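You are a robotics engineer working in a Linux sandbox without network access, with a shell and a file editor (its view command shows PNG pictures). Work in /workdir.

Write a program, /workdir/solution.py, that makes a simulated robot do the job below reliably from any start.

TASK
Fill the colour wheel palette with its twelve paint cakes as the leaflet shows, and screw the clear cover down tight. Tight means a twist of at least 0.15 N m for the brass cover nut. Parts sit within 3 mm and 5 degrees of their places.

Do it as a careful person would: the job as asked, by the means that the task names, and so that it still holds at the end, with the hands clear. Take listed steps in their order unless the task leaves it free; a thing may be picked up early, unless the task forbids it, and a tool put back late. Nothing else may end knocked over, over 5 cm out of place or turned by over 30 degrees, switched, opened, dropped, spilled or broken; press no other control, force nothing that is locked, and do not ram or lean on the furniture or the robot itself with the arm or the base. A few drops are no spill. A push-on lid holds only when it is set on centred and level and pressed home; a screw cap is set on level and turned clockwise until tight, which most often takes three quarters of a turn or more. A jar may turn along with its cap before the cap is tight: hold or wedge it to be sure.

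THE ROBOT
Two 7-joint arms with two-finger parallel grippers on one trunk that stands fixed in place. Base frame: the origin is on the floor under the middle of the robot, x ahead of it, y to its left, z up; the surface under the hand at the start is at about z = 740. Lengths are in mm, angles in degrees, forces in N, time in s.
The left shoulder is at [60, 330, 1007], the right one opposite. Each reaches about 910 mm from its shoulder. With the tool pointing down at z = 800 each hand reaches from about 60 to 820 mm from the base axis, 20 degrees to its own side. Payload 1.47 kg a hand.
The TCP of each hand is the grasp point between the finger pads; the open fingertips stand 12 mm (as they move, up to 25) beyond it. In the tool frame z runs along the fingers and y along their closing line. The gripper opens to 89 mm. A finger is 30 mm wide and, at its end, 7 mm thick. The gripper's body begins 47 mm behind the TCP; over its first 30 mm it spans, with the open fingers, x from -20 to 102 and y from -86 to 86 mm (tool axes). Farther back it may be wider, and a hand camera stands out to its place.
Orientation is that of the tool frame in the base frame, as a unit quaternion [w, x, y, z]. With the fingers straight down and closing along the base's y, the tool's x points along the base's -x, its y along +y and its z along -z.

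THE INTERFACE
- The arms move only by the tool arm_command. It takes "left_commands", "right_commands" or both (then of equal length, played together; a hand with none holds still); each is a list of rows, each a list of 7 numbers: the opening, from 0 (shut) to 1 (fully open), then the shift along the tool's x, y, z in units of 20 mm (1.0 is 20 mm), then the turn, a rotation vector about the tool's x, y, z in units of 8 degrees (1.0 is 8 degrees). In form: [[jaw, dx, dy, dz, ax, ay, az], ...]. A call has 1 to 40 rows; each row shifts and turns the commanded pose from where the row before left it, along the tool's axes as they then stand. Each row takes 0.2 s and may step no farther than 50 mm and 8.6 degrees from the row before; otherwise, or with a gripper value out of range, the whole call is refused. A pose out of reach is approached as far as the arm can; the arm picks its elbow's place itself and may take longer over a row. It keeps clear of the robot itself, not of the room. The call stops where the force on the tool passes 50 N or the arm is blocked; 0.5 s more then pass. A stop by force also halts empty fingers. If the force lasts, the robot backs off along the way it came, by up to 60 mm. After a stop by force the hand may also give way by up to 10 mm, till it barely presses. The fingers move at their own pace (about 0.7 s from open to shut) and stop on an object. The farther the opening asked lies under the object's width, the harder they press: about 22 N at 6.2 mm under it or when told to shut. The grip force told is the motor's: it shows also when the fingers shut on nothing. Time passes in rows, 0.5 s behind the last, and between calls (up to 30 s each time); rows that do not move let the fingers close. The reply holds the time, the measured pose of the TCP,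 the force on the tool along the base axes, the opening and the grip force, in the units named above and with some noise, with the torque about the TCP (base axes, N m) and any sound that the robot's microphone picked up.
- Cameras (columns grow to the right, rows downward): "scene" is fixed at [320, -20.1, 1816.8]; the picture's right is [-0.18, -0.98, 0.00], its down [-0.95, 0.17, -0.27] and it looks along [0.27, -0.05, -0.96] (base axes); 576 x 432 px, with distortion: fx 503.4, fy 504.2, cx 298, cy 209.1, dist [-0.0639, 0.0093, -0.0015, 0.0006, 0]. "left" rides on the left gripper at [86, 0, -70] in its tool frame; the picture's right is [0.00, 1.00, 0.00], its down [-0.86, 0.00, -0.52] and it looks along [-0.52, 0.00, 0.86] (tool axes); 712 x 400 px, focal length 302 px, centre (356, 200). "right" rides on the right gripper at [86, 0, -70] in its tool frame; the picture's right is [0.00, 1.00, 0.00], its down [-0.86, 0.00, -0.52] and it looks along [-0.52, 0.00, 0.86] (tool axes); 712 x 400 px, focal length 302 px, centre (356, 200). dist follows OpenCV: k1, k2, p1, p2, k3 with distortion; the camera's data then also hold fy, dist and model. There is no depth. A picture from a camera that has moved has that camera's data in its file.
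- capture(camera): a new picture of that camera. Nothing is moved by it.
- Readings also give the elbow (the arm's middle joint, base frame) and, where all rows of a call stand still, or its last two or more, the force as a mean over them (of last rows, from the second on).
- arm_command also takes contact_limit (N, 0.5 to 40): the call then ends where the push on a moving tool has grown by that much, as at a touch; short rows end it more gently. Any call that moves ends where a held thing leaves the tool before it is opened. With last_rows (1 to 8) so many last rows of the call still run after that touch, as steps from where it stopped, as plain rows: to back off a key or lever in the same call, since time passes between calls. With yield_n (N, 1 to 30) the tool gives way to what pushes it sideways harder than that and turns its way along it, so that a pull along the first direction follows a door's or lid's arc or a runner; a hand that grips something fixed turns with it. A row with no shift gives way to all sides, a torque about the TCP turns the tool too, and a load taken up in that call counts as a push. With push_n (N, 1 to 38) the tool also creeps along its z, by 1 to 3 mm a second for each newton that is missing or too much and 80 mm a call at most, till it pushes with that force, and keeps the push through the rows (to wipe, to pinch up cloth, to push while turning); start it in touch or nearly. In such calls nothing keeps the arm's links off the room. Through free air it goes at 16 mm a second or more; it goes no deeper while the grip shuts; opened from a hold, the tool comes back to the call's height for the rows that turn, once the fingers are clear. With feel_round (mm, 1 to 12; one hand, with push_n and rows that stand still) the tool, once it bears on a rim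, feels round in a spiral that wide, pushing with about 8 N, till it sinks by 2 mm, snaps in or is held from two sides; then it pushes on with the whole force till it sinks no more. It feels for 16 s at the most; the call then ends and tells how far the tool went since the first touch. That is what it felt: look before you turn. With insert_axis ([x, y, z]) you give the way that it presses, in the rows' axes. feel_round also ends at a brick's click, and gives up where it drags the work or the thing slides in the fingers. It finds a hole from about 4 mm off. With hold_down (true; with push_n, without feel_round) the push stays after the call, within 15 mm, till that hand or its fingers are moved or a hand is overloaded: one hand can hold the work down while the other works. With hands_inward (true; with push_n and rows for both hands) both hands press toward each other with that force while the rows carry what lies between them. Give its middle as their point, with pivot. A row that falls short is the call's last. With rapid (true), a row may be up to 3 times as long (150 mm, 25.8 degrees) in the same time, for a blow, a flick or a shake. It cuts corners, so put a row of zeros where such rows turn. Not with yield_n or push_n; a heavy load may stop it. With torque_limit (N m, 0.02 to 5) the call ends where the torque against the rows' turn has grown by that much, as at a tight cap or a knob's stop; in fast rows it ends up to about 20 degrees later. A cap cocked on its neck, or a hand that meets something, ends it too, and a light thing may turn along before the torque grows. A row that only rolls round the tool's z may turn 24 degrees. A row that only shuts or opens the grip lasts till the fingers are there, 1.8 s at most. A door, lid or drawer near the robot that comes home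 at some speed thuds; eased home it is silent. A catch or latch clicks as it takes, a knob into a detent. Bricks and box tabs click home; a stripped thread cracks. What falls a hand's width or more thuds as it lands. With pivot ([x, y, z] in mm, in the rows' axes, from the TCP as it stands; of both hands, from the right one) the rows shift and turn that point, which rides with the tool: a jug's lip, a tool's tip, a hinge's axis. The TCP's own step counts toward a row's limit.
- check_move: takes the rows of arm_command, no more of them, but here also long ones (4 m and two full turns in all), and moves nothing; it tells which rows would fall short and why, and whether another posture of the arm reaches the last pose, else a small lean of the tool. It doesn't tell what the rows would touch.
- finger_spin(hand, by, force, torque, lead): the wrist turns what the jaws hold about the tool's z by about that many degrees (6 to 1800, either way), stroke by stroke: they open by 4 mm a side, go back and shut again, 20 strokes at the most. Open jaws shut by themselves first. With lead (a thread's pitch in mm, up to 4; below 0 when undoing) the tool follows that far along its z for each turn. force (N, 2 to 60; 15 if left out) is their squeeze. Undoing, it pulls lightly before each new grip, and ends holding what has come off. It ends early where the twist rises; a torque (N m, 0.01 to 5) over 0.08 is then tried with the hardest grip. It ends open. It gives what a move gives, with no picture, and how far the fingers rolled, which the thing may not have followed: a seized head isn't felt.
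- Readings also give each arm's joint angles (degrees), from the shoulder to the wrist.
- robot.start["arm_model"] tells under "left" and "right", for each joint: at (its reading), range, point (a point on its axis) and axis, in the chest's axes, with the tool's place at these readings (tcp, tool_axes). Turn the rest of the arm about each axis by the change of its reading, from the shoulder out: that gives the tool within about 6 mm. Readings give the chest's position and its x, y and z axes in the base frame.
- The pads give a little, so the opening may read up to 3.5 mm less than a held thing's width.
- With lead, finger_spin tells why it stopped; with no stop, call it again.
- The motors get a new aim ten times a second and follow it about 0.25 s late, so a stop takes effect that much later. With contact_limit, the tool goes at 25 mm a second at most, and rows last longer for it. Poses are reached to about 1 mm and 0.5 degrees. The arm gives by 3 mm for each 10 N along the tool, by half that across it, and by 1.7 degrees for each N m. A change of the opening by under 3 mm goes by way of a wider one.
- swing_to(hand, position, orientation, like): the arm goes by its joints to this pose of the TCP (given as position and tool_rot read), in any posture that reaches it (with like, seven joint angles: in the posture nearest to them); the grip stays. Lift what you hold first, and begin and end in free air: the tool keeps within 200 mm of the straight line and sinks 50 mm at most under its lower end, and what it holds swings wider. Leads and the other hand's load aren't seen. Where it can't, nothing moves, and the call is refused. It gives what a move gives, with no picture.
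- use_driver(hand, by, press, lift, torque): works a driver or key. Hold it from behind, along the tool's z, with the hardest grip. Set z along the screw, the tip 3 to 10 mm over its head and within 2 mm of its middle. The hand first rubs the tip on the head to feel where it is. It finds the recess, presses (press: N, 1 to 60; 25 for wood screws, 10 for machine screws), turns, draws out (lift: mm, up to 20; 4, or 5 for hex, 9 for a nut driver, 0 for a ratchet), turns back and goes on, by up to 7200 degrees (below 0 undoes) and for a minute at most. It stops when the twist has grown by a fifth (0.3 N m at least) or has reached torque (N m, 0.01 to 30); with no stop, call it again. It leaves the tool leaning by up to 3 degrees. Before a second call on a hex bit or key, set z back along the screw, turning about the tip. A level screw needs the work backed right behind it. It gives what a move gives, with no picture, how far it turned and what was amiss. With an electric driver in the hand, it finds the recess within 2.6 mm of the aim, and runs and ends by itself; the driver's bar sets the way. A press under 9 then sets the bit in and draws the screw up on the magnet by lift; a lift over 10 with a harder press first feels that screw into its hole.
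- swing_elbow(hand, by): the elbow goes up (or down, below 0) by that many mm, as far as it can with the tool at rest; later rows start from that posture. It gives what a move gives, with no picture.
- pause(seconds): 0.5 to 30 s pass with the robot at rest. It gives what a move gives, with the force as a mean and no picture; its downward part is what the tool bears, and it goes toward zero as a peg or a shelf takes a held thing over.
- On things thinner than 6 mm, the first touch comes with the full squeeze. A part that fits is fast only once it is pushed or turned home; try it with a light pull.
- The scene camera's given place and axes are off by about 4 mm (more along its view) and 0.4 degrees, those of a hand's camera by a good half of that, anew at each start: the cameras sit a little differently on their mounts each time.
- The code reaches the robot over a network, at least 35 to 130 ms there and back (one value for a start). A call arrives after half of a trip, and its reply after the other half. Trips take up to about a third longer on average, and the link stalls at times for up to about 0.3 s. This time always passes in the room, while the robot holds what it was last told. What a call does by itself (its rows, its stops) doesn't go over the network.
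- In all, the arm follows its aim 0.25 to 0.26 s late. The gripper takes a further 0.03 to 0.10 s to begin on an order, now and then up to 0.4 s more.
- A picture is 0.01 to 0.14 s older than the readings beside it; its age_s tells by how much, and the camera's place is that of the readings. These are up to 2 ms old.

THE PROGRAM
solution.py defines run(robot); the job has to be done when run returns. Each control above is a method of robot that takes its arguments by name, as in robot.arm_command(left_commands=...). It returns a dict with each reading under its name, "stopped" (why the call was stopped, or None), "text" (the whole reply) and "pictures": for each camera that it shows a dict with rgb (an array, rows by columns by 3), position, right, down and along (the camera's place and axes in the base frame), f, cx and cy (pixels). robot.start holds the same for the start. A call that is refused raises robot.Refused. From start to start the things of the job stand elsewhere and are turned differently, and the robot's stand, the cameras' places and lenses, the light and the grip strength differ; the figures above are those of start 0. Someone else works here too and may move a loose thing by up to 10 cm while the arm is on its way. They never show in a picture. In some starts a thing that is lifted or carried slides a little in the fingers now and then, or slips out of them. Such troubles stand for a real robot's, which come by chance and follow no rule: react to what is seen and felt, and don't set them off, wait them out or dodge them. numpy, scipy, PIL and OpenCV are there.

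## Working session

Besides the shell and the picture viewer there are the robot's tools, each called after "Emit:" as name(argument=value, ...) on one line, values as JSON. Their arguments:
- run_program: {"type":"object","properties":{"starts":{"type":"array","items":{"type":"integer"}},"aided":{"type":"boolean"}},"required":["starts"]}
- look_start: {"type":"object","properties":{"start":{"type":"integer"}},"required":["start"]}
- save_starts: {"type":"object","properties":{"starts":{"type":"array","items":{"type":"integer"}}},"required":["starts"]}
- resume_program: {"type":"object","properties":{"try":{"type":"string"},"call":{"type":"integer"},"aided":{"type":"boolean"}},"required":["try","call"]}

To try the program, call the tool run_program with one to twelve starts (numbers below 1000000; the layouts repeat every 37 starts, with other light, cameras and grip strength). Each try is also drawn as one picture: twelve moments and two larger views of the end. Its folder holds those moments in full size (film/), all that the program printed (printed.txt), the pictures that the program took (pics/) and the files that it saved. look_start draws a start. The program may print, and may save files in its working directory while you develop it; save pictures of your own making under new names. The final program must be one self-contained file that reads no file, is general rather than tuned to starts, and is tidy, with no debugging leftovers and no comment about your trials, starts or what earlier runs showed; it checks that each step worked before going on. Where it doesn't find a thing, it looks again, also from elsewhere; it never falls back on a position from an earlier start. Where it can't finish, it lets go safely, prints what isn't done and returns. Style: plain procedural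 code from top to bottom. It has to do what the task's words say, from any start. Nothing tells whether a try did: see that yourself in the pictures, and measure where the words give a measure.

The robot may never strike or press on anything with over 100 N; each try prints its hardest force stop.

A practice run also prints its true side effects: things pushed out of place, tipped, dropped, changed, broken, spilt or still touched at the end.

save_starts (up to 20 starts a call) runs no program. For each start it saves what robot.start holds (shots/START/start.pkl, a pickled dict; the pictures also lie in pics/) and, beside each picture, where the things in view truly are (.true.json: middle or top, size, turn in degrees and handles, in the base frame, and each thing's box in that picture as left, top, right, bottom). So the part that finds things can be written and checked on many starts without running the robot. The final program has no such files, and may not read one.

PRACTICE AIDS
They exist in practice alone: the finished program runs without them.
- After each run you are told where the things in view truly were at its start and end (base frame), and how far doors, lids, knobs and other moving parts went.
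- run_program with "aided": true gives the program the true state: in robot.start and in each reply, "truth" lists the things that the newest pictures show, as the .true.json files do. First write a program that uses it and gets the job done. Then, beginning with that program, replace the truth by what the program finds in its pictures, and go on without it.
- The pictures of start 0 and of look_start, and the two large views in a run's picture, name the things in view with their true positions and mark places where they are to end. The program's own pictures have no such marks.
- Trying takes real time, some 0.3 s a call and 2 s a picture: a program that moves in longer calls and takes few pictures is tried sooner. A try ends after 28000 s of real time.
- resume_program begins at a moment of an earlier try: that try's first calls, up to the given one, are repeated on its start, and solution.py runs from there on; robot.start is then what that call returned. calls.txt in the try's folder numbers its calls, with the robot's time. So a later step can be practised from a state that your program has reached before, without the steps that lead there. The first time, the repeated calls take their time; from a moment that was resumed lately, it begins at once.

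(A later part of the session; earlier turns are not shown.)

```bash
cd /workdir && cat src/c_view.py src/d_fit.py
```

```text
# ---------------------------------------------------------------- pictures

def look(w, hand):
    """A picture from the hand at rest, with the pose it was taken from."""
    w.reply = w.robot.pause(seconds=0.5)
    picture = w.robot.capture(camera=hand)["pictures"][hand]
    return make_view(w, hand, picture, measured(w, hand)[0], gap(w, hand))


def make_view(w, hand, picture, place, opening):
    axes = np.column_stack([picture["right"], picture["down"], picture["along"]])
    rot = Rotation.from_matrix(axes @ CAMERA_AXES.T).as_matrix()
    rgb = np.asarray(picture["rgb"], np.float32)
    view = Record(hand=hand, place=place, rot=rot, rgb=rgb, light=(rgb / 255) ** 2.2, f=picture["f"],
                  middle=np.array([picture["cx"], picture["cy"]]) - 0.5, edges=None)
    mount_camera(view, w.mount[hand])
    view.free = np.ones(rgb.shape[:2], np.uint8)
    tip = np.interp(opening, [0, 26, 53, 70, 89], [24.5, 25, 22.5, 18.5, 12])
    for side in (-1, 1):
        finger = [[x, side * (opening / 2 + y), tip + z] for x in (-16, 16)
                  for y, z in ((-1, -1), (8, -1), (-1, -70), (13, -30), (32, -70))]
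        hide(view, place + np.array(finger) @ rot.T)
    view.free = cv2.erode(view.free, np.ones((7, 7), np.uint8), borderValue=0)
    return view


def hide(view, points):
    """Mark the part of a view that lies behind these points as out of sight."""
    corners = np.clip(project(view, points), -3000, 3000).round().astype(np.int32)
    view.free = cv2.fillConvexPoly(view.free.copy(), cv2.convexHull(corners), 0)


def halved(view):
    """The same view at half the size, for searching near things."""
    small = Record(**vars(view))
    small.rgb = cv2.resize(view.rgb, None, fx=0.5, fy=0.5, interpolation=cv2.INTER_AREA)
    small.light = (small.rgb / 255) ** 2.2
    small.free = view.free[::2, ::2] & view.free[1::2, 1::2]
    small.f, small.middle, small.edges = view.f / 2, view.middle / 2 - 0.25, None
    return small


def mount_camera(view, mount):
    """Place the camera; mount is its shift and turn from where it should sit on the hand."""
    axes = view.rot @ CAMERA_AXES
    view.eye = view.place + view.rot @ CAMERA_PLACE + axes @ mount[:3]
    view.axes = axes @ turn(mount[3:])


def project(view, points):
    q = (points - view.eye) @ view.axes
    return view.middle + view.f * q[..., :2] / np.maximum(q[..., 2:], 1.0)


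def sample(image, pixels, how=cv2.INTER_LINEAR):
    grid = np.asarray(pixels, np.float32).reshape(-1, pixels.shape[-2], 2)
    values = cv2.remap(image, np.clip(grid, -50, 2000), None, how)
    return values.reshape(pixels.shape[:-1] + image.shape[2:])


def in_sight(view, pixels):
    return sample(view.free, pixels, cv2.INTER_NEAREST) > 0


def on_plane(view, pixel, height):
    ray = view.axes @ np.append((pixel - view.middle) / view.f, 1.0)
    return view.eye + ray * (height - view.eye[2]) / ray[2]


def look_from(w, hand, place, rot):
    """Look from a tool pose, or from the nearest one that is easy to reach."""
    if not holding(w, hand):
        w.jaw[hand] = 1.0
    travel(w, hand, easy_place(w, hand, np.array(place, float)), rot)
    return look(w, hand)


# ---------------------------------------------------------------- fitting shapes to edges
# An outline has a row for each of its points: the point, the step along the edge, and which
# side is brighter (1 the outer, -1 the inner, 0 either). A pose has a centre and a rot.

def pose(centre, rot):
    return Record(centre=np.array(centre, float), rot=rot)


def circle(centre, radius, count, brighter=0):
    out = level(np.arange(count) * 360.0 / count)
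    along = np.cross(UP, out) * radius * 2 * np.pi / count
    return np.column_stack([centre + radius * out, along, np.full(count, brighter)])


def line(start, end, count):
    t = (np.arange(count)[:, None] + 0.5) / count
    return np.column_stack([start + t * (end - start), 0 * t + (end - start) / count, 0 * t])


def drum(size):
    """The outline that a round part shows to an eye."""
    radius, half, foot = size

    def outline(eye):
        parts = []
        for height, sign in ((half, 1), (foot - half, -1)):
            rim = circle(height * UP, radius, 28)
            parts.append(rim[(rim[:, :2] @ eye[:2] > radius ** 2) | (sign * (eye[2] - height) > 0)])
        if size == NUT and eye[2] > half:
            parts.append(circle(half * UP, NUT_HOLE, 10))
        if length(eye[:2]) > radius:
            for side in (-1, 1):
                out = radius * level(compass(eye) + side * np.degrees(np.arccos(radius / length(eye[:2]))))
                parts.append(line(out + (foot - half) * UP, out + half * UP, 6))
        return np.vstack(parts)
    return outline


def well_centre(index):
    """Middle of a well's rim in the palette's axes, whose x points at the yellow dot."""
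    return WELL_CIRCLE * level(-30.0 * index) + WELL_HEIGHT * UP


def palette_outline(wells, dots=DOTS):
    parts = [circle(0 * UP, DISC_RADIUS, 96), circle(HUB_HEIGHT * UP, HUB_RADIUS, 20)]
    parts += [circle(DOT_CIRCLE * level(-30.0 * i), DOT_RADIUS, 16, 1) for i in dots]
    for i in wells:
        parts += [circle(well_centre(i), WELL_INNER, 20, 1), circle(well_centre(i), WELL_OUTER, 20, -1)]
    return lambda eye: np.vstack(parts)


def placed(shape, at, view):
    """Points, steps and bright sides of a shape at a pose, as a view sees it."""
    rows = shape((view.eye - at.centre) @ at.rot)
    return at.centre + rows[:, :3] @ at.rot.T, rows[:, 3:6] @ at.rot.T, rows[:, 6]


def edge_maps(view):
    """For eight directions, how clearly each pixel lies on a sharp edge, from 0 to 255."""
    if view.edges is None:
        tone = cv2.GaussianBlur(np.log(view.rgb + 12) @ TONES, (0, 0), 0.7)
        dx, dy = (cv2.Sobel(tone, -1, a, 1 - a) / 8 for a in (1, 0))
        xx, xy, yy = (dx * dx).sum(2), (dx * dy).sum(2), (dy * dy).sum(2)
        across = [np.sqrt(np.abs(c * c * xx + 2 * c * s * xy + s * s * yy))
                  for c, s, _ in level(22.5 * np.arange(8)).tolist()]
        maps = []
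        for k in range(8):
            near, far = ([np.roll(across[k], np.round(r * side * level(22.5 * k)[1::-1]).astype(int), (0, 1))
                          for side in (-1, 1)] for r in (1.1, 3.0))
            sharp = np.maximum(across[k] - 0.7 * across[k - 4] - 0.7 * np.minimum(*far) - 0.003, 0)
            crest = (255 * sharp / (sharp + 0.015) * (across[k] >= np.maximum(*near))).astype(np.uint8)
            wide = cv2.dilate(crest, np.ones((3, 3)))
            maps.append(crest // 5 + wide // 2 + (cv2.dilate(wide, np.ones((3, 3))) * 0.3).astype(np.uint8))
        view.edges = np.array(maps)
    return view.edges


def evidence(view, shape, at, shifts):
    """For each shift of a pose: the length of outline that the picture bears out, and that in sight."""
    points, steps, _ = placed(shape, at, view)
    q = ((points - view.eye) @ view.axes + (shifts @ view.axes)[:, None]).astype(np.float32)
    slant = q[..., :2] / np.maximum(q[..., 2:], 1.0)
    steps = (steps @ view.axes).astype(np.float32)
    dx, dy = steps[:, 0] - slant[..., 0] * steps[:, 2], steps[:, 1] - slant[..., 1] * steps[:, 2]
    direction = (np.arctan2(dx, -dy) * (8 / np.pi) + 8.5).astype(int) % 8
    column, row = (np.clip(view.middle[k] + 0.5 + view.f * slant[..., k], 0, view.free.shape[1 - k] - 1)
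                   .astype(int) for k in (0, 1))
    seen = np.hypot(dx, dy) * view.free[row, column]
    return np.array([(edge_maps(view)[direction, row, column] * seen).sum(1) / 255, seen.sum(1)])


def find_edges(view, pixels, normals, brighter, reach):
    """Offset along each normal to the clearest edge nearby, and how strong that edge is."""
    steps = np.arange(-reach - 1.5, reach + 1.6, 0.5)
    lines = pixels[:, None] + normals[:, None] * steps[:, None]
    aside = normals[:, None, ::-1] * [1, -1]
    profile = sum(sample(view.light, lines + k * aside, cv2.INTER_CUBIC) for k in (-1, 0, 1)) / 3
    profile = profile / (np.abs(profile).mean(1, keepdims=True) + 0.004)
    slope = (profile[:, 4:] - profile[:, :-4]) @ TONES
    strength = length(slope) * (brighter[:, None] * slope[..., 0] >= 0)
    before, here, after = strength[:, :-2], strength[:, 1:-1], strength[:, 2:]
    offsets = steps[3:-3] + 0.25 * (before - after) / np.minimum(before - 2 * here + after, -1e-6)
    peaks = here * ((here > before) & (here > after))
    best = (peaks / (1 + (offsets / reach) ** 2)).argmax(1)
    rows = np.arange(len(pixels))
    return offsets[rows, best], peaks[rows, best] * in_sight(view, pixels[None])[0]


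def edge_equations(view, shape, at, reach):
    """Misfit of the outline in pixels, its weights, and its slopes by the pose and by the mount."""
    points, steps, brighter = placed(shape, at, view)
    pixels = project(view, points)
    along = (project(view, points + 0.1 * steps) - pixels) * 10
    normals = unit(along)[:, ::-1] * [-1, 1]
    misfit, strength = find_edges(view, pixels, normals, brighter, reach)
    misfit = np.clip(misfit, -reach, reach)
    weight = np.minimum(strength / 0.15, 1.0) ** 2 * np.minimum(length(along) / 3, 1.0)
    q = (points - view.eye) @ view.axes
    depth = np.maximum(q[:, 2:], 1.0)
    slope = np.hstack([normals, -(normals * q[:, :2]).sum(1, keepdims=True) / depth]) * view.f / depth
    by_mount = -np.hstack([slope, np.radians(np.cross(q, slope))])
    slope = slope @ view.axes.T
    by_pose = np.hstack([slope, np.radians(np.cross(points - at.centre, slope))])
    return misfit, weight, np.hstack([by_pose, by_mount]), in_sight(view, pixels[None])[0]


def fit(views, shape, start, spread, reaches, axes=np.eye(3), mount=None):
    """Adjust a pose to the edges; spread is its leeway in mm and degrees along axes. A mount that
    is given is adjusted too. The result's support is the share of the outline in sight that fits."""
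    basis = np.kron(np.eye(4), np.eye(3))
    basis[:3, :3] = basis[3:6, 3:6] = axes
    leeway = np.concatenate([spread, [1e-4] * 6 if mount is None else [4.0] * 3 + [0.5] * 3])
    stiffness = np.diag(1 / leeway ** 2)
    at, change = start, np.zeros(12)
    for reach in reaches:
        misfit, weight, slopes, seen = (np.concatenate(part) for part in
                                        zip(*[edge_equations(v, shape, at, reach) for v in views]))
        slopes, step = slopes @ basis, np.zeros(12)
        for scale in (0.5 * reach, 0.3 * reach, 0.2 * reach):
            trust = slopes.T * weight / (1 + ((misfit - slopes @ step) / scale) ** 2) / scale ** 2 / 4
            step = np.linalg.solve(trust @ slopes + stiffness, trust @ misfit - stiffness @ change)
        change += step
        at = pose(start.centre + axes @ change[:3], turn(axes @ change[3:6]) @ start.rot)
        if mount is not None:
            mount += step[6:]
            for view in views:
                mount_camera(view, mount)
    close = np.abs(misfit - slopes @ step) < 0.8
    at.support = (close & (weight > 0.1)).sum() / max(seen.sum(), 20)
    return at
```

```bash
cd /workdir && cat src/e_find.py
```

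```text
# ---------------------------------------------------------------- finding things

def grid(x_from, x_to, y_from, y_to, step):
    x, y = np.meshgrid(np.arange(x_from, x_to + 0.01, step), np.arange(y_from, y_to + 0.01, step), indexing="ij")
    return np.stack([x, y, 0 * x], axis=-1)


def around(reach, step):
    return grid(-reach, reach, -reach, reach, step)


def score_map(views, shape, at, shifts, doubt):
    """How well the views bear out a shape at each shift; doubt mm of outline count as missing anyhow."""
    parts = np.array_split(shifts.reshape(-1, 3), shifts.size // 3000 + 1)
    found, seen = sum(np.hstack([evidence(view, shape, at, part) for part in parts]) for view in views)
    return (found / (seen + doubt)).reshape(shifts.shape[:2])


def best_shift(views, shape, at, shifts, doubt):
    scores = score_map(views, shape, at, shifts, doubt)
    best = pose(at.centre + shifts.reshape(-1, 3)[scores.argmax()], at.rot)
    best.score = scores.max()
    return best


def colours_at(view, points):
    """Linear colours at points, and which of them are in sight."""
    pixels = project(view, points)
    return sample(view.light, pixels), in_sight(view, pixels)


def board_outline(eye):
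    """The board's upper edges, but for those whose side shows."""
    corners = np.array([[1, 1, 0], [-1, 1, 0], [-1, -1, 0], [1, -1, 0]]) * np.append(BOARD_HALF, 0)
    sides = np.vstack([line(corners[k - 1], corners[k], 80) for k in range(4)])
    return sides[((eye - sides[:, :3]) * unit(np.cross(sides[:, 3:6], UP))).sum(1) < 20]


def find_board(w, views):
    """The board is the wooden oblong on the grey table."""
    cells = grid(250, 950, -700, 550, 5.0) + BOARD_TOP * UP
    total, count = 0.0, 0.0
    for view in views:
        colour, seen = colours_at(view, cells)
        warmth = np.log((colour[..., 0] + 0.003) / (colour[..., 2] + 0.003))
        total, count = total + np.clip(warmth, -0.3, 1.4) * seen, count + seen
    wood = total / np.maximum(count, 1)
    wood = (wood - np.mean(np.percentile(wood[count > 0], [20, 85]))) * (count > 0)
    inside = ndimage.uniform_filter(wood, (BOARD_HALF * 2 / 5).astype(int), mode="constant")
    start = pose(cells.reshape(-1, 3)[inside.argmax()], np.eye(3))
    board = fit(views, board_outline, start, [20, 20, 0.01, 0.01, 0.01, 3], (14, 10, 6, 3))
    if inside.max() < 0.15 or board.support < 0.1:
        return False
    w.board = board
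    return True


def leaflet_corners(height):
    """Corners of the leaflet about the middle of its foot."""
    return np.array([[z * LEAFLET_LEAN, y * LEAFLET_HALF, z] for y, z in ((1, height), (1, 0), (-1, 0), (-1, height))])


def find_leaflet(w, views):
    """The leaflet's foot, somewhere along the board's far edge."""
    corners = leaflet_corners(120.0)
    sides = np.vstack([line(corners[k], corners[k + 1], 30) for k in range(3)])
    start = pose(w.board.centre + [BOARD_HALF[0] + LEAFLET_GAP, 0, TABLE - BOARD_TOP + 4], np.eye(3))
    cells = grid(-6, 12, -200, 200, 2.0)
    scores = score_map(views, lambda eye: sides, start, cells, 300)
    w.leaflet = start.centre + cells.reshape(-1, 3)[scores.argmax()]


def palette_rest(w, centre):
    """The pose in which the palette rests here: flat, or tipped from the board's edge to the table."""
    inset = board_inset(w, centre)
    if inset > 0 or inset < -DISC_RADIUS:
        return pose([*centre[:2], ground(w, centre) + DISC_THICK], np.eye(3))
    slope = (BOARD_TOP - TABLE) / (DISC_RADIUS - inset)
    tip = turn(np.degrees(slope) * np.cross(UP, off_board(w, centre)))
    return pose([*centre[:2], TABLE + slope * DISC_RADIUS + DISC_THICK], tip)


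def find_palette(w, views, area):
    """Rim and hub give the palette's place, the wells and the coloured dots its turn."""
    rim = np.vstack([circle(0 * UP, DISC_RADIUS, 64), circle(HUB_HEIGHT * UP, HUB_RADIUS, 12)])
    cells = grid(*area, 3.0)
    scores = score_map(views, lambda eye: rim, pose((BOARD_TOP + DISC_THICK - 2) * UP, np.eye(3)), cells, 500)
    peaks = np.flatnonzero(scores == ndimage.maximum_filter(scores, 9))
    empty = [i for i, name in enumerate(CAKES) if name not in w.seated]
    shape, found = palette_outline(empty, ()), []
    for peak in peaks[np.argsort(-scores.flat[peaks])[:4]]:
        rest = palette_rest(w, cells.reshape(-1, 3)[peak])
        rest = best_shift(views, lambda eye: rim, rest, around(8, 2.0), 500)
        rings = palette_outline(range(12), ())
        found.append(max((best_shift(views, rings, pose(rest.centre, rest.rot @ turn(a * UP)), around(4, 2.0), 1500)
                          for a in np.arange(0, 30, 1.5)), key=lambda p: p.score))
    best = max(found, key=lambda p: p.score)
    spots = DOT_CIRCLE * level(-30.0 * np.arange(12))[:, None] + circle(0 * UP, 3.5, 6)[:, :3]
    tints = []
    for view in views:
        colour, seen = colours_at(view, best.centre + spots @ best.rot.T)
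        if seen.all(1).sum() >= 7:
            tint = np.where(seen.all(1)[:, None], np.log(colour.mean(1) + 0.01), np.nan)
            tint -= np.nanmedian(tint, 0)
            tints.append(np.nan_to_num(tint - tint.mean(1, keepdims=True)))
    if best.score < 0.2 or not tints:
        return None
    tints = np.mean(tints, 0)
    match = np.array([[tints[(k + i) % 12] @ unit(tint_of(ALBEDO[name])) for i, name in DOTS.items()]
                      for k in range(12)])
    k = np.clip(match, -0.5, 0.5).sum(1).argmax()
    if np.sort(match[k])[1] < 0.15:
        return None
    best.rot = best.rot @ turn(-30.0 * k * UP)
    return fit(views, palette_outline(empty), best, [4, 4, 2, 1.5, 1.5, 3], (4, 3, 2))


def tint_of(colour):
    tint = np.log(np.asarray(colour) + 0.02)
    return tint - tint.mean(-1, keepdims=True)


def cover_outline(eye):
    return np.vstack([drum(KNOB)(eye), circle((COVER_PLATE - KNOB[1]) * UP, COVER_RADIUS, 72)])


def find_cover(w, views, area):
    """The clear cover shows by its green rim and knob."""
    cells = grid(*area, 3.0)
    scores = score_map(views, cover_outline, pose([*cells.mean((0, 1))[:2], BOARD_TOP + KNOB[1]], np.eye(3)),
                       cells - cells.mean((0, 1)), 500)
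    scores[length(cells[..., :2] - w.palette.centre[:2]) < 40] = 0
    centre = cells.reshape(-1, 3)[scores.argmax()]
    best = best_shift(views, cover_outline, pose(centre + (ground(w, centre) + KNOB[1]) * UP, np.eye(3)),
                      around(8, 2.0), 500)
    return fit(views, cover_outline, best, [4, 4, 1, 1, 1, 0.01], (4, 3, 2)) if best.score > 0.25 else None


def closed_spots(view):
    """Places in a view that edges surround at about a cake's radius, with how fully they do."""
    edges, ring = edge_maps(view) * view.free, 0.0
    for k in range(16):
        ray = np.zeros((39, 39), np.uint8)
        ends = np.round(19 + np.outer([7, 19], level(22.5 * k)[:2])).astype(int).tolist()
        ring = ring + cv2.dilate(edges[k % 8], cv2.line(ray, ends[0], ends[1], 1)) / (16 * 255)
    ring = cv2.GaussianBlur(ring, (0, 0), 2.5)
    rows, columns = np.nonzero((ring == ndimage.maximum_filter(ring, 21)) & (ring > 0.55))
    return [(ring[r, c], on_plane(view, np.array([c, r]), BOARD_TOP + 10)) for r, c in zip(rows, columns)]


def resting(w, size, centre, axis):
    """The pose of a round part that rests here with this axis."""
    radius, half, foot = size
    drop = max(half * abs(axis[2]), (half - foot) * abs(axis[2]) + radius * length(axis[:2]))
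    lowest = centre + (8 * unit(axis * [1, 1, 0]) if 0.2 < axis[2] < 0.98 else 0)
    return pose([*centre[:2], floor(w, lowest) + drop], frame_about(axis, level(0)))


def on_palette(w, point, margin=0.0):
    return length(point[..., :2] - w.palette.centre[:2]) < DISC_RADIUS + margin


def drum_guesses(w, views, size, near, reach):
    """The best pose of a round part near a place for each way to rest: upright, leaning, lying."""
    shape, guesses = drum(size), []
    tilts = {0: [0], 90: range(0, 180, 15)}
    if on_palette(w, near, 25):
        tilts.update({tilt: range(0, 360, 30) for tilt in (22, 42, 65)})
    elif abs(board_inset(w, near)) < 30:
        tilts.update({tilt: compass(off_board(w, near)) + np.arange(-45, 46, 15) for tilt in (26, 40)})
    for tilt, directions in tilts.items():
        found = []
        for direction in directions:
            axis = turn(tilt * level(direction + 90)) @ UP
            at = best_shift(views, shape, resting(w, size, near, axis), around(reach, 2.0), 25)
            rest = resting(w, size, at.centre, axis)
            found.append(at if rest.centre[2] == at.centre[2] else best_shift(views, shape, rest, around(6, 2.0), 25))
        guesses.append(max(found, key=lambda at: at.score))
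        guesses[-1].score -= 0.025 * (tilt != 0)
    return sorted(guesses, key=lambda at: -at.score)


def refine_drum(w, view, size, guess):
    """Fit a resting part closely, keeping it on what it rests on."""
    axis, uneven = guess.rot[:, 2], on_palette(w, guess.centre, 20)
    leans = 0.2 < axis[2] < 0.99
    spread = [3, 3, 3 if uneven else 1 if leans else 0.2] + [8 if leans else 3 if uneven else 0.01] * 2 + [8]
    guess = best_shift([view], drum(size), guess, around(3.0, 0.6), 25)
    at = fit([view], drum(size), guess, spread, (4, 3, 2) if axis[2] < 0.99 else (2, 1.5))
    at.score = best_shift([view], drum(size), at, around(0, 1), 25).score - 0.025 * (axis[2] < 0.99)
    return at


def albedo_of(w, views, at):
    """The colour of a round part's upper side, as a share of what the table would show there."""
    top = at.centre + 9 * UP + circle(0 * UP, 7.5, 16)[:, :3]
    beside = at.centre + np.vstack([circle(0 * UP, r, 24)[:, :3] for r in (25, 33)])
    beside[:, 2] = ground(w, beside)
    under = np.where(beside[:, 2:] > TABLE, WOOD, 1.0)
    white = on_palette(w, beside)
    beside[white, 2], under[white] = w.palette.centre[2], ENAMEL
    albedos = []
    for view in views:
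        (colour, seen), (light, lit) = colours_at(view, top[None]), colours_at(view, beside[None])
        if seen.sum() > 4 and lit.sum() > 4:
            light = (light[0] + 0.002)[lit[0]] / under[lit[0]]
            level_of = light.mean(1, keepdims=True)
            light = np.median(light / level_of, 0) * np.percentile(level_of, 60)
            albedos.append(np.median(colour[seen], 0) / light)
    return np.median(albedos, 0) if albedos else None


def find_drums(w, views, near, reach, palette_too):
    """All that looks like a cake or the nut within reach of a place, with its colour."""
    views = [Record(**vars(v)) for v in views if edge_maps(v) is not None]
    for view in views:
        hide(view, w.leaflet + leaflet_corners(270.0) * [1, 1.02, 1])
    found, tried = [], [w.seated[name] for name in w.seated]
    for _, spot in sorted((s for view in views for s in closed_spots(view)), key=lambda s: -s[0]):
        rim = spot + circle(0 * UP, 14.0, 6)[:, :3]
        seeing = [v for v in views if in_sight(v, project(v, rim)[None]).mean() > 0.6]
        seeing = sorted(seeing, key=lambda v: length(v.eye - spot))[:3]
        if (not seeing or length(spot[:2] - near[:2]) > reach
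                or not (AREA[0] < spot[0] < AREA[1] and AREA[2] < spot[1] < AREA[3])
                or any(length(spot[:2] - p[:2]) < 10 for p in tried)
                or any(length(spot[:2] - at.centre[:2]) < 24 for at in found if at.score > 0.55)
                or length(spot[:2] - w.things["cover"].centre[:2]) < 28
                or (on_palette(w, spot, 8) and not palette_too)):
            continue
        tried.append(spot)
        at = drum_guesses(w, seeing, CAKE, spot, 10)[0]
        at.views = seeing
        found.append(at)
    found = sorted((at for at in found if at.score > 0.25), key=lambda at: -at.score)
    return [at for k, at in enumerate(found) if all(length(at.centre - b.centre) > 20 for b in found[:k])]
```

```bash
cd /workdir && cat src/f_plan.py dev/data.py truth.py
```

```text
# ---------------------------------------------------------------- planning

def size_of(name):
    return NUT if name == "nut" else KNOB if name == "cover" else CAKE


def seat_of(w, name):
    """The pose in which a part belongs."""
    local = SEAT_HEIGHT.get(name, SEAT_HEIGHT["cake"]) * UP
    if name in CAKES:
        local[:2] = well_centre(CAKES.index(name))[:2]
    return pose(w.palette.centre + w.palette.rot @ local, w.palette.rot)


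def board_inset(w, points):
    """How far points lie inside the board's outline; below 0 outside it."""
    local = np.abs((points - w.board.centre)[..., :2] @ w.board.rot[:2, :2]) - BOARD_HALF
    return -(length(np.maximum(local, 0)) + np.minimum(local.max(-1), 0))


def off_board(w, point):
    """The level direction that leads from the board across its nearest edge."""
    return unit(board_inset(w, point - np.eye(3)) - board_inset(w, point + np.eye(3)))


def on_palette(w, points, margin=0.0):
    return length(points[..., :2] - w.palette.centre[:2]) < DISC_RADIUS + margin


def ground(w, points, margin=0.0):
    """Height of table or board under points, which count as margin mm wide."""
    return np.where(board_inset(w, points) > -margin, BOARD_TOP, TABLE)


def floor(w, points, margin=0.0):
    """The same, with the palette and the rims of its wells."""
    away, axis = (points - w.palette.centre)[..., :2], w.palette.rot[:, 2]
    rims = np.abs(length(away) - WELL_CIRCLE) < WELL_OUTER + margin
    top = w.palette.centre[2] - away @ axis[:2] / axis[2] + WELL_HEIGHT * rims
    return np.where(on_palette(w, points, margin), top, ground(w, points, margin))


def from_column(points, centre, radius, top):
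    """Distance from points to an upright column."""
    d = np.stack([length(points[..., :2] - centre[:2]) - radius, points[..., 2] - top], -1)
    return length(np.maximum(d, 0)) + np.minimum(d.max(-1), 0)


def room(w, points, but):
    """Distance from points to the nearest thing other than the named one."""
    middle = w.palette.centre
    columns = [(middle, HUB_RADIUS, middle[2] + HUB_HEIGHT), (middle, 3.0, middle[2] + STUD_HEIGHT)]
    for name, thing in {**w.things, **{name: seat_of(w, name) for name in w.seated}}.items():
        if name != but:
            (radius, half, _), leaning = size_of(name), thing.rot[2, 2] < 0.98
            columns.append((thing.centre, radius + 3 * leaning, thing.centre[2] + half + 5 * leaning))
            if name == "cover":
                columns.append((thing.centre, COVER_RADIUS, thing.centre[2] - half + COVER_PLATE))
    x, y, z = np.moveaxis(points - w.leaflet, -1, 0)
    leaflet = np.maximum(0.86 * (LEAFLET_LEAN * z - x), np.abs(y) - LEAFLET_HALF)
    return np.min([from_column(points, *column) for column in columns] + [leaflet], axis=0)


def hand_points(opening):
    """Points on the fingers, and on the rest of the hand, in the tool's axes."""
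    fingers = [[x, side * (opening / 2 + y), z] for side in (-1, 1) for x in (-15, -5, 5, 15)
               for y, z in ((0, TIP), (7, TIP), (7, TIP - 9), (14, TIP - 20), (16, TIP - 34))]
    body = [[x, side * y, z] for side in (-1, 1) for x in (-20, 20)
            for y, z in ((opening / 2 + 32, -22), (opening / 2 + 44, -47), (35, -47), (0, -47))]
    body += [[x, y, z] for x, z in ((60, -47), (104, -47), (112, -95)) for y in (-26, 0, 26)]
    body += [[r * x, r * y, z] for x, y, _ in level(45.0 * np.arange(8))
             for r, z in ((40, -80), (45, -110), (50, -150), (55, -190), (60, -250))]
    return np.array(fingers, float), np.array(body, float)


def hand_cost(w, hand, place, rot, opening, but):
    """Cost of working at a tool pose: strain on the arm, and too little room round the hand."""
    parked = PARK[OTHER[hand]][:2] + [40.0, 0.0]
    if min(length(p[:2] - parked) for p in (place, place - WRIST_LENGTH * rot[:, 2])) < 250:
        return np.inf
    cost = max(strain(hand, place, rot), strain(hand, place - HOVER * rot[:, 2], rot))
    if cost == np.inf:
        return cost
    fingers, body = (place + p @ rot.T for p in hand_points(opening))
    clear = min(room(w, fingers, but).min(), room(w, body, but).min() - 4, (body[:, 2] - floor(w, body, 5)).min() - 4)
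    return cost + 1.5 * max(0.0, 12.0 - clear) + 25.0 * max(0.0, 2.0 - clear)


def cheapest(w, options, name):
    """Of options with a cost of their own, the one that is best together with the hand's cost."""
    best = None
    for option in sorted(options, key=lambda o: o.cost):
        if best and option.cost > best.cost:
            break
        option.cost += hand_cost(w, option.hand, option.place, option.rot, option.opening, name)
        if option.cost < (best.cost if best else 250.0):
            best = option
    return best


def lean_of(axis):
    """Angle of an axis, in the tool's axes, about the closing line; above 0 towards the camera."""
    return np.degrees(np.arctan2(axis[0], -axis[2]))


def grasp_rotations(axis):
    """Tool orientations that close across the axis."""
    rotations = [frame_about(-axis, level(a)) for a in range(0, 360, 10) if axis[2] > 0.7]
    downs = [-UP] + [np.sin(np.radians(t)) * level(a) - np.cos(np.radians(t)) * UP
                     for t in (8, 16, 24, 32, 40, 47) for a in range(0, 360, 12)]
    return rotations + [frame_about(down, side * axis) for down in downs for side in (-1, 1)
                        if abs(down @ axis) < 0.995]


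def plan_grasp(w, name, like=None):
    """The best way to take a part, or None; with like, the best of those close to that grasp.
    A grasp is final if the right hand can seat the part without setting it down first."""
    thing, (radius, _, _) = w.things[name], size_of(name)
    opening, options = 2 * radius + 18.0, []
    tips = np.array([[x, y * s, TIP] for x in (-15, 0, 15) for y in (radius, opening / 2 + 7) for s in (-1, 1)])
    for rot in grasp_rotations(thing.rot[:, 2]):
        lean = lean_of(thing.rot[:, 2] @ rot)
        straight = abs(lean) < 1.0
        if (like and length(turn_between(like.rot, rot)) > 18) or (name == "cover" and not straight):
            continue
        depth = TIP - (6.5 if not straight else 0.0 if name in CAKES else 2.5)
        place = thing.centre - rot @ [-4.0 if lean > 50 else 0.0, 0.0, depth]
        points = place + tips @ rot.T
        short = max(0.0, (floor(w, points, 3) + 2.2 - points[:, 2]).max() / -rot[2, 2])
        cost = 0.25 * angle_between(rot[:, 2], -UP) + 0.5 * short + 8.0 * max(0.0, depth + short - TIP)
        cost += 0.4 * abs(np.degrees(np.arcsin(rot[2, 1]))) + 40.0 * (not -48.0 < lean < 93.0)
        cost += 0.3 * min(max(0.0, lean - 60.0), 33.0) + 0.3 * min(max(0.0, -15.0 - lean), 35.0)
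        for hand in [like.hand] if like else OTHER:
            final = straight and hand == "right"
            fault = sum(length(turn_between(g.rot, rot)) < 25 for g in w.failed if g.hand == hand)
            options.append(Record(hand=hand, place=place - short * rot[:, 2], rot=rot, opening=opening, final=final,
                                  cost=cost + 22.0 * (not final) + 4.0 * (hand == "left") + 15.0 * fault
                                  + 0.02 * abs(compass(rot[:, 0] @ turn(compass(place - SHOULDER[hand]) * UP)))))
    return cheapest(w, options, name)


def plan_set_down(w, hand, name, held):
    """The best way to stand a held part upright on a free spot that the right hand reaches."""
    (radius, half, _), (start, start_rot) = size_of(name), w.aim[hand]
    wide = COVER_RADIUS if name == "cover" else radius
    spots = grid(330, 740, -560, 220, 15.0).reshape(-1, 3)
    spots[:, 2] = ground(w, spots)
    free = np.minimum(room(w, spots, name), length((spots - w.palette.centre)[:, :2]) - DISC_RADIUS) - wide
    far = length((spots - SHOULDER["right"])[:, :2])
    costs = (0.02 * length(spots - start) + 0.02 * length(spots - w.palette.centre) + 0.6 * np.maximum(38 - free, 0)
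             + 0.1 * np.maximum(np.abs(far - 520) - 120, 0))
    fine = (free > 12) & (np.abs(board_inset(w, spots)) > wide + 18) & (far < 690)
    fine &= length((spots - PARK["left"])[:, :2] - [40.0, 0.0]) > 262
    lean, options = lean_of(held.rot[:, 2]), []
    for tilt in {np.clip(lean + change, -24.0, 62.0) for change in (0, -12, -24, 12)}:
        rest = abs(lean - tilt) if abs(lean) < 110 else 0.0
        for heading in range(0, 360, 15):
            rot = tool(heading, tilt)
            cost = 0.4 * rest + 2.0 * max(0.0, rest - 28) + 0.15 * abs(tilt) + 0.04 * length(turn_between(start_rot, rot))
            centre = underside(size_of(name), rot @ held.rot[:, 2]) * UP
            options += [Record(hand=hand, place=spots[k] + centre - rot @ held.centre, rot=rot, spot=spots[k],
                               opening=2 * radius + 18.0, cost=cost + costs[k])
                        for k in np.flatnonzero(fine)[np.argsort(costs[fine])[:80]]]
    return cheapest(w, options, name)


def palette_cost(w, centres):
    """How badly the palette would stand: wells out of the right hand's reach, or apt to tip."""
    far = length((centres - SHOULDER["right"])[..., :2])
    return np.maximum(np.abs(far - 505.0) - 122.0, 0) + 0.7 * np.maximum(45.0 - np.abs(board_inset(w, centres)), 0)


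def plan_slide(w):
    """A short slide that leaves the palette standing better, or None."""
    now = w.palette.centre
    centres = now + around(44, 2.0).reshape(-1, 3)
    costs = palette_cost(w, centres) + 0.05 * length(centres - now)
    costs[length((centres - w.palette_home)[:, :2]) > 44] = np.inf
    costs[board_inset(w, centres) * board_inset(w, now) < 0] = np.inf
    for name, thing in w.things.items():
        needed = DISC_RADIUS + (COVER_RADIUS if name == "cover" else 16.0) + 6.0
        for t in (0.3, 0.6, 1.0):
            costs[length((now + t * (centres - now) - thing.centre)[:, :2])
                  < min(needed, length((now - thing.centre)[:2]))] = np.inf
    return centres[costs.argmin()] - now if costs.min() < palette_cost(w, now) - 5.0 else None


import pickle,glob,sys,time,numpy as np,cv2
np.set_printoptions(precision=2,suppress=True,linewidth=170)
for f in sorted(glob.glob('/workdir/src/[a-f]*.py')): exec(compile(open(f).read(),f,'exec'))
RUNS={int(p.split('start')[1].split('/')[0]):p for p in sorted(glob.glob('/workdir/runs/01[013]_start*/log.pkl'))}
def key(n): return n.split()[0] if 'cake' in n else 'nut' if 'nut' in n else 'cover' if 'cover' in n else 'palette' if 'palette' in n else 'board' if 'board' in n else 'leaflet'
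def tr(e): return {key(t['name']):t for t in e['truth']}
def load(s):
    d=pickle.load(open(RUNS[s],'rb'))
    w=Record(mount={h:np.zeros(6) for h in OTHER},things={},seated={})
    V=[]
    for e in d['log']:
        v=make_view(w,e['hand'],e['pic'],e['place'],e['gap']); v.tag=e['tag']; v.truth=tr(e); V.append(v)
    T={}
    for v in V[::-1]: T.update(v.truth)
    return w,V,T
def crop(v,p,r=45,z=3,img=None):
    u=project(v,np.array(p,float))
    im=cv2.getRectSubPix((v.rgb if img is None else img).astype(np.uint8),(2*r,2*r),(float(u[0]),float(u[1])))
    return cv2.resize(im,None,fx=z,fy=z,interpolation=cv2.INTER_CUBIC),u
def sheet(ims,cols,out='/tmp/a.png'):
    h=max(i.shape[0] for i in ims);ww=max(i.shape[1] for i in ims)
    W=np.zeros((h*((len(ims)+cols-1)//cols),ww*cols,3),np.uint8)
    for k,i in enumerate(ims): W[k//cols*h:k//cols*h+i.shape[0],k%cols*ww:k%cols*ww+i.shape[1]]=i
    cv2.imwrite(out,W[...,::-1])
def label(im,t): cv2.putText(im,t,(2,12),0,.42,(255,0,255),1); return im
def ready(s):
    import os
    w,V,T=load(s); f=f'/tmp/ready{s}.pkl'
    if not os.path.exists(f):
        S=V[:8]; find_board(w,S); p=find_palette(w,S,(300,800,-450,200)); w.palette=p
        w.things['cover']=find_cover(w,S,(350,800,-620,-100))
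        C=[v for v in V if v.tag=='calib' and v.hand=='right']
        w.palette=fit(C,palette_outline(range(12)),p,[5,5,3,2,2,3],(9,7,5,3,2,1.5,1.5),mount=w.mount['right'])
        for v in V: mount_camera(v,w.mount[v.hand])
        w.board=fit(S[3:],board_outline,w.board,[5,5,.01,.01,.01,1],(5,3,2)); sp=w.board.support
        b=w.board
        C=[v for v in V if v.tag=='calib' and v.hand=='left']; m=w.mount['left']
        fit(C[:1]+S[:3],palette_outline(range(12)),w.palette,[.01]*6,(9,7,5,3,2,1.5,1.5),mount=m)
        print(s,(w.board.centre-T['board']['centre'])[:2],(w.palette.centre+22.6*w.palette.rot[:,2]-T['palette']['centre']),(w.things['cover'].centre-T['cover']['centre']),m,end=' ')
        pickle.dump(w,open(f,'wb'))
    w=pickle.load(open(f,'rb'))
    for v in V: mount_camera(v,w.mount[v.hand])
    return w,V,T
def draw(v,shape,at,r=45,z=2,t=''):
    im,u=crop(v,at.centre,r,z)
    for p in project(v,placed(shape,at,v)[0]):
        cv2.circle(im,tuple(((p-u+r)*z-.5).round().astype(int).tolist()),1,(0,255,255),-1)
    return label(im,t)
def drums(s):
    import os
    w,V,T=ready(s); f=f'/tmp/drums{s}.pkl'; S=V[:8]
    if not os.path.exists(f):
        find_leaflet(w,S); t=time.time(); D=find_drums(w,S,w.board.centre,900,False); print(s,len(D),round(time.time()-t,1),end=' ')
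        names=[n for n in T if n in CAKES+['nut']]; P=np.array([T[n]['centre'] for n in names]); o={}
        for at in D:
            d=length(P[:,:2]-at.centre[:2]);k=d.argmin(); at.views=None
            o[names[k] if d[k]<12 else f'x{len(o)}']=at
        print(np.sort([a.score for n,a in o.items() if n[0]!='x'])[:2],np.sort([a.score for n,a in o.items() if n[0]=='x'])[-1:],sum(n[0]!='x' for n in o),[n for n,a in o.items() if n in T and abs(angle_between(a.rot[:,2],UP)-T[n]['tilt'])>15])
        pickle.dump((w.leaflet,o),open(f,'wb'))
    w.leaflet,o=pickle.load(open(f,'rb'))
    w.things.update({n:at for n,at in o.items() if n[0]!='x'})
    return w,V,T,o
def wrap(a): return (a+180.)%360-180
import json,glob
def truth(s):
    T={}
    for c in ('left','right','scene'):
        for t in json.load(open(f'/workdir/shots/{s}/pics/000_{c}.true.json'))['things']:
            T[t['name']]=t
    return T
```

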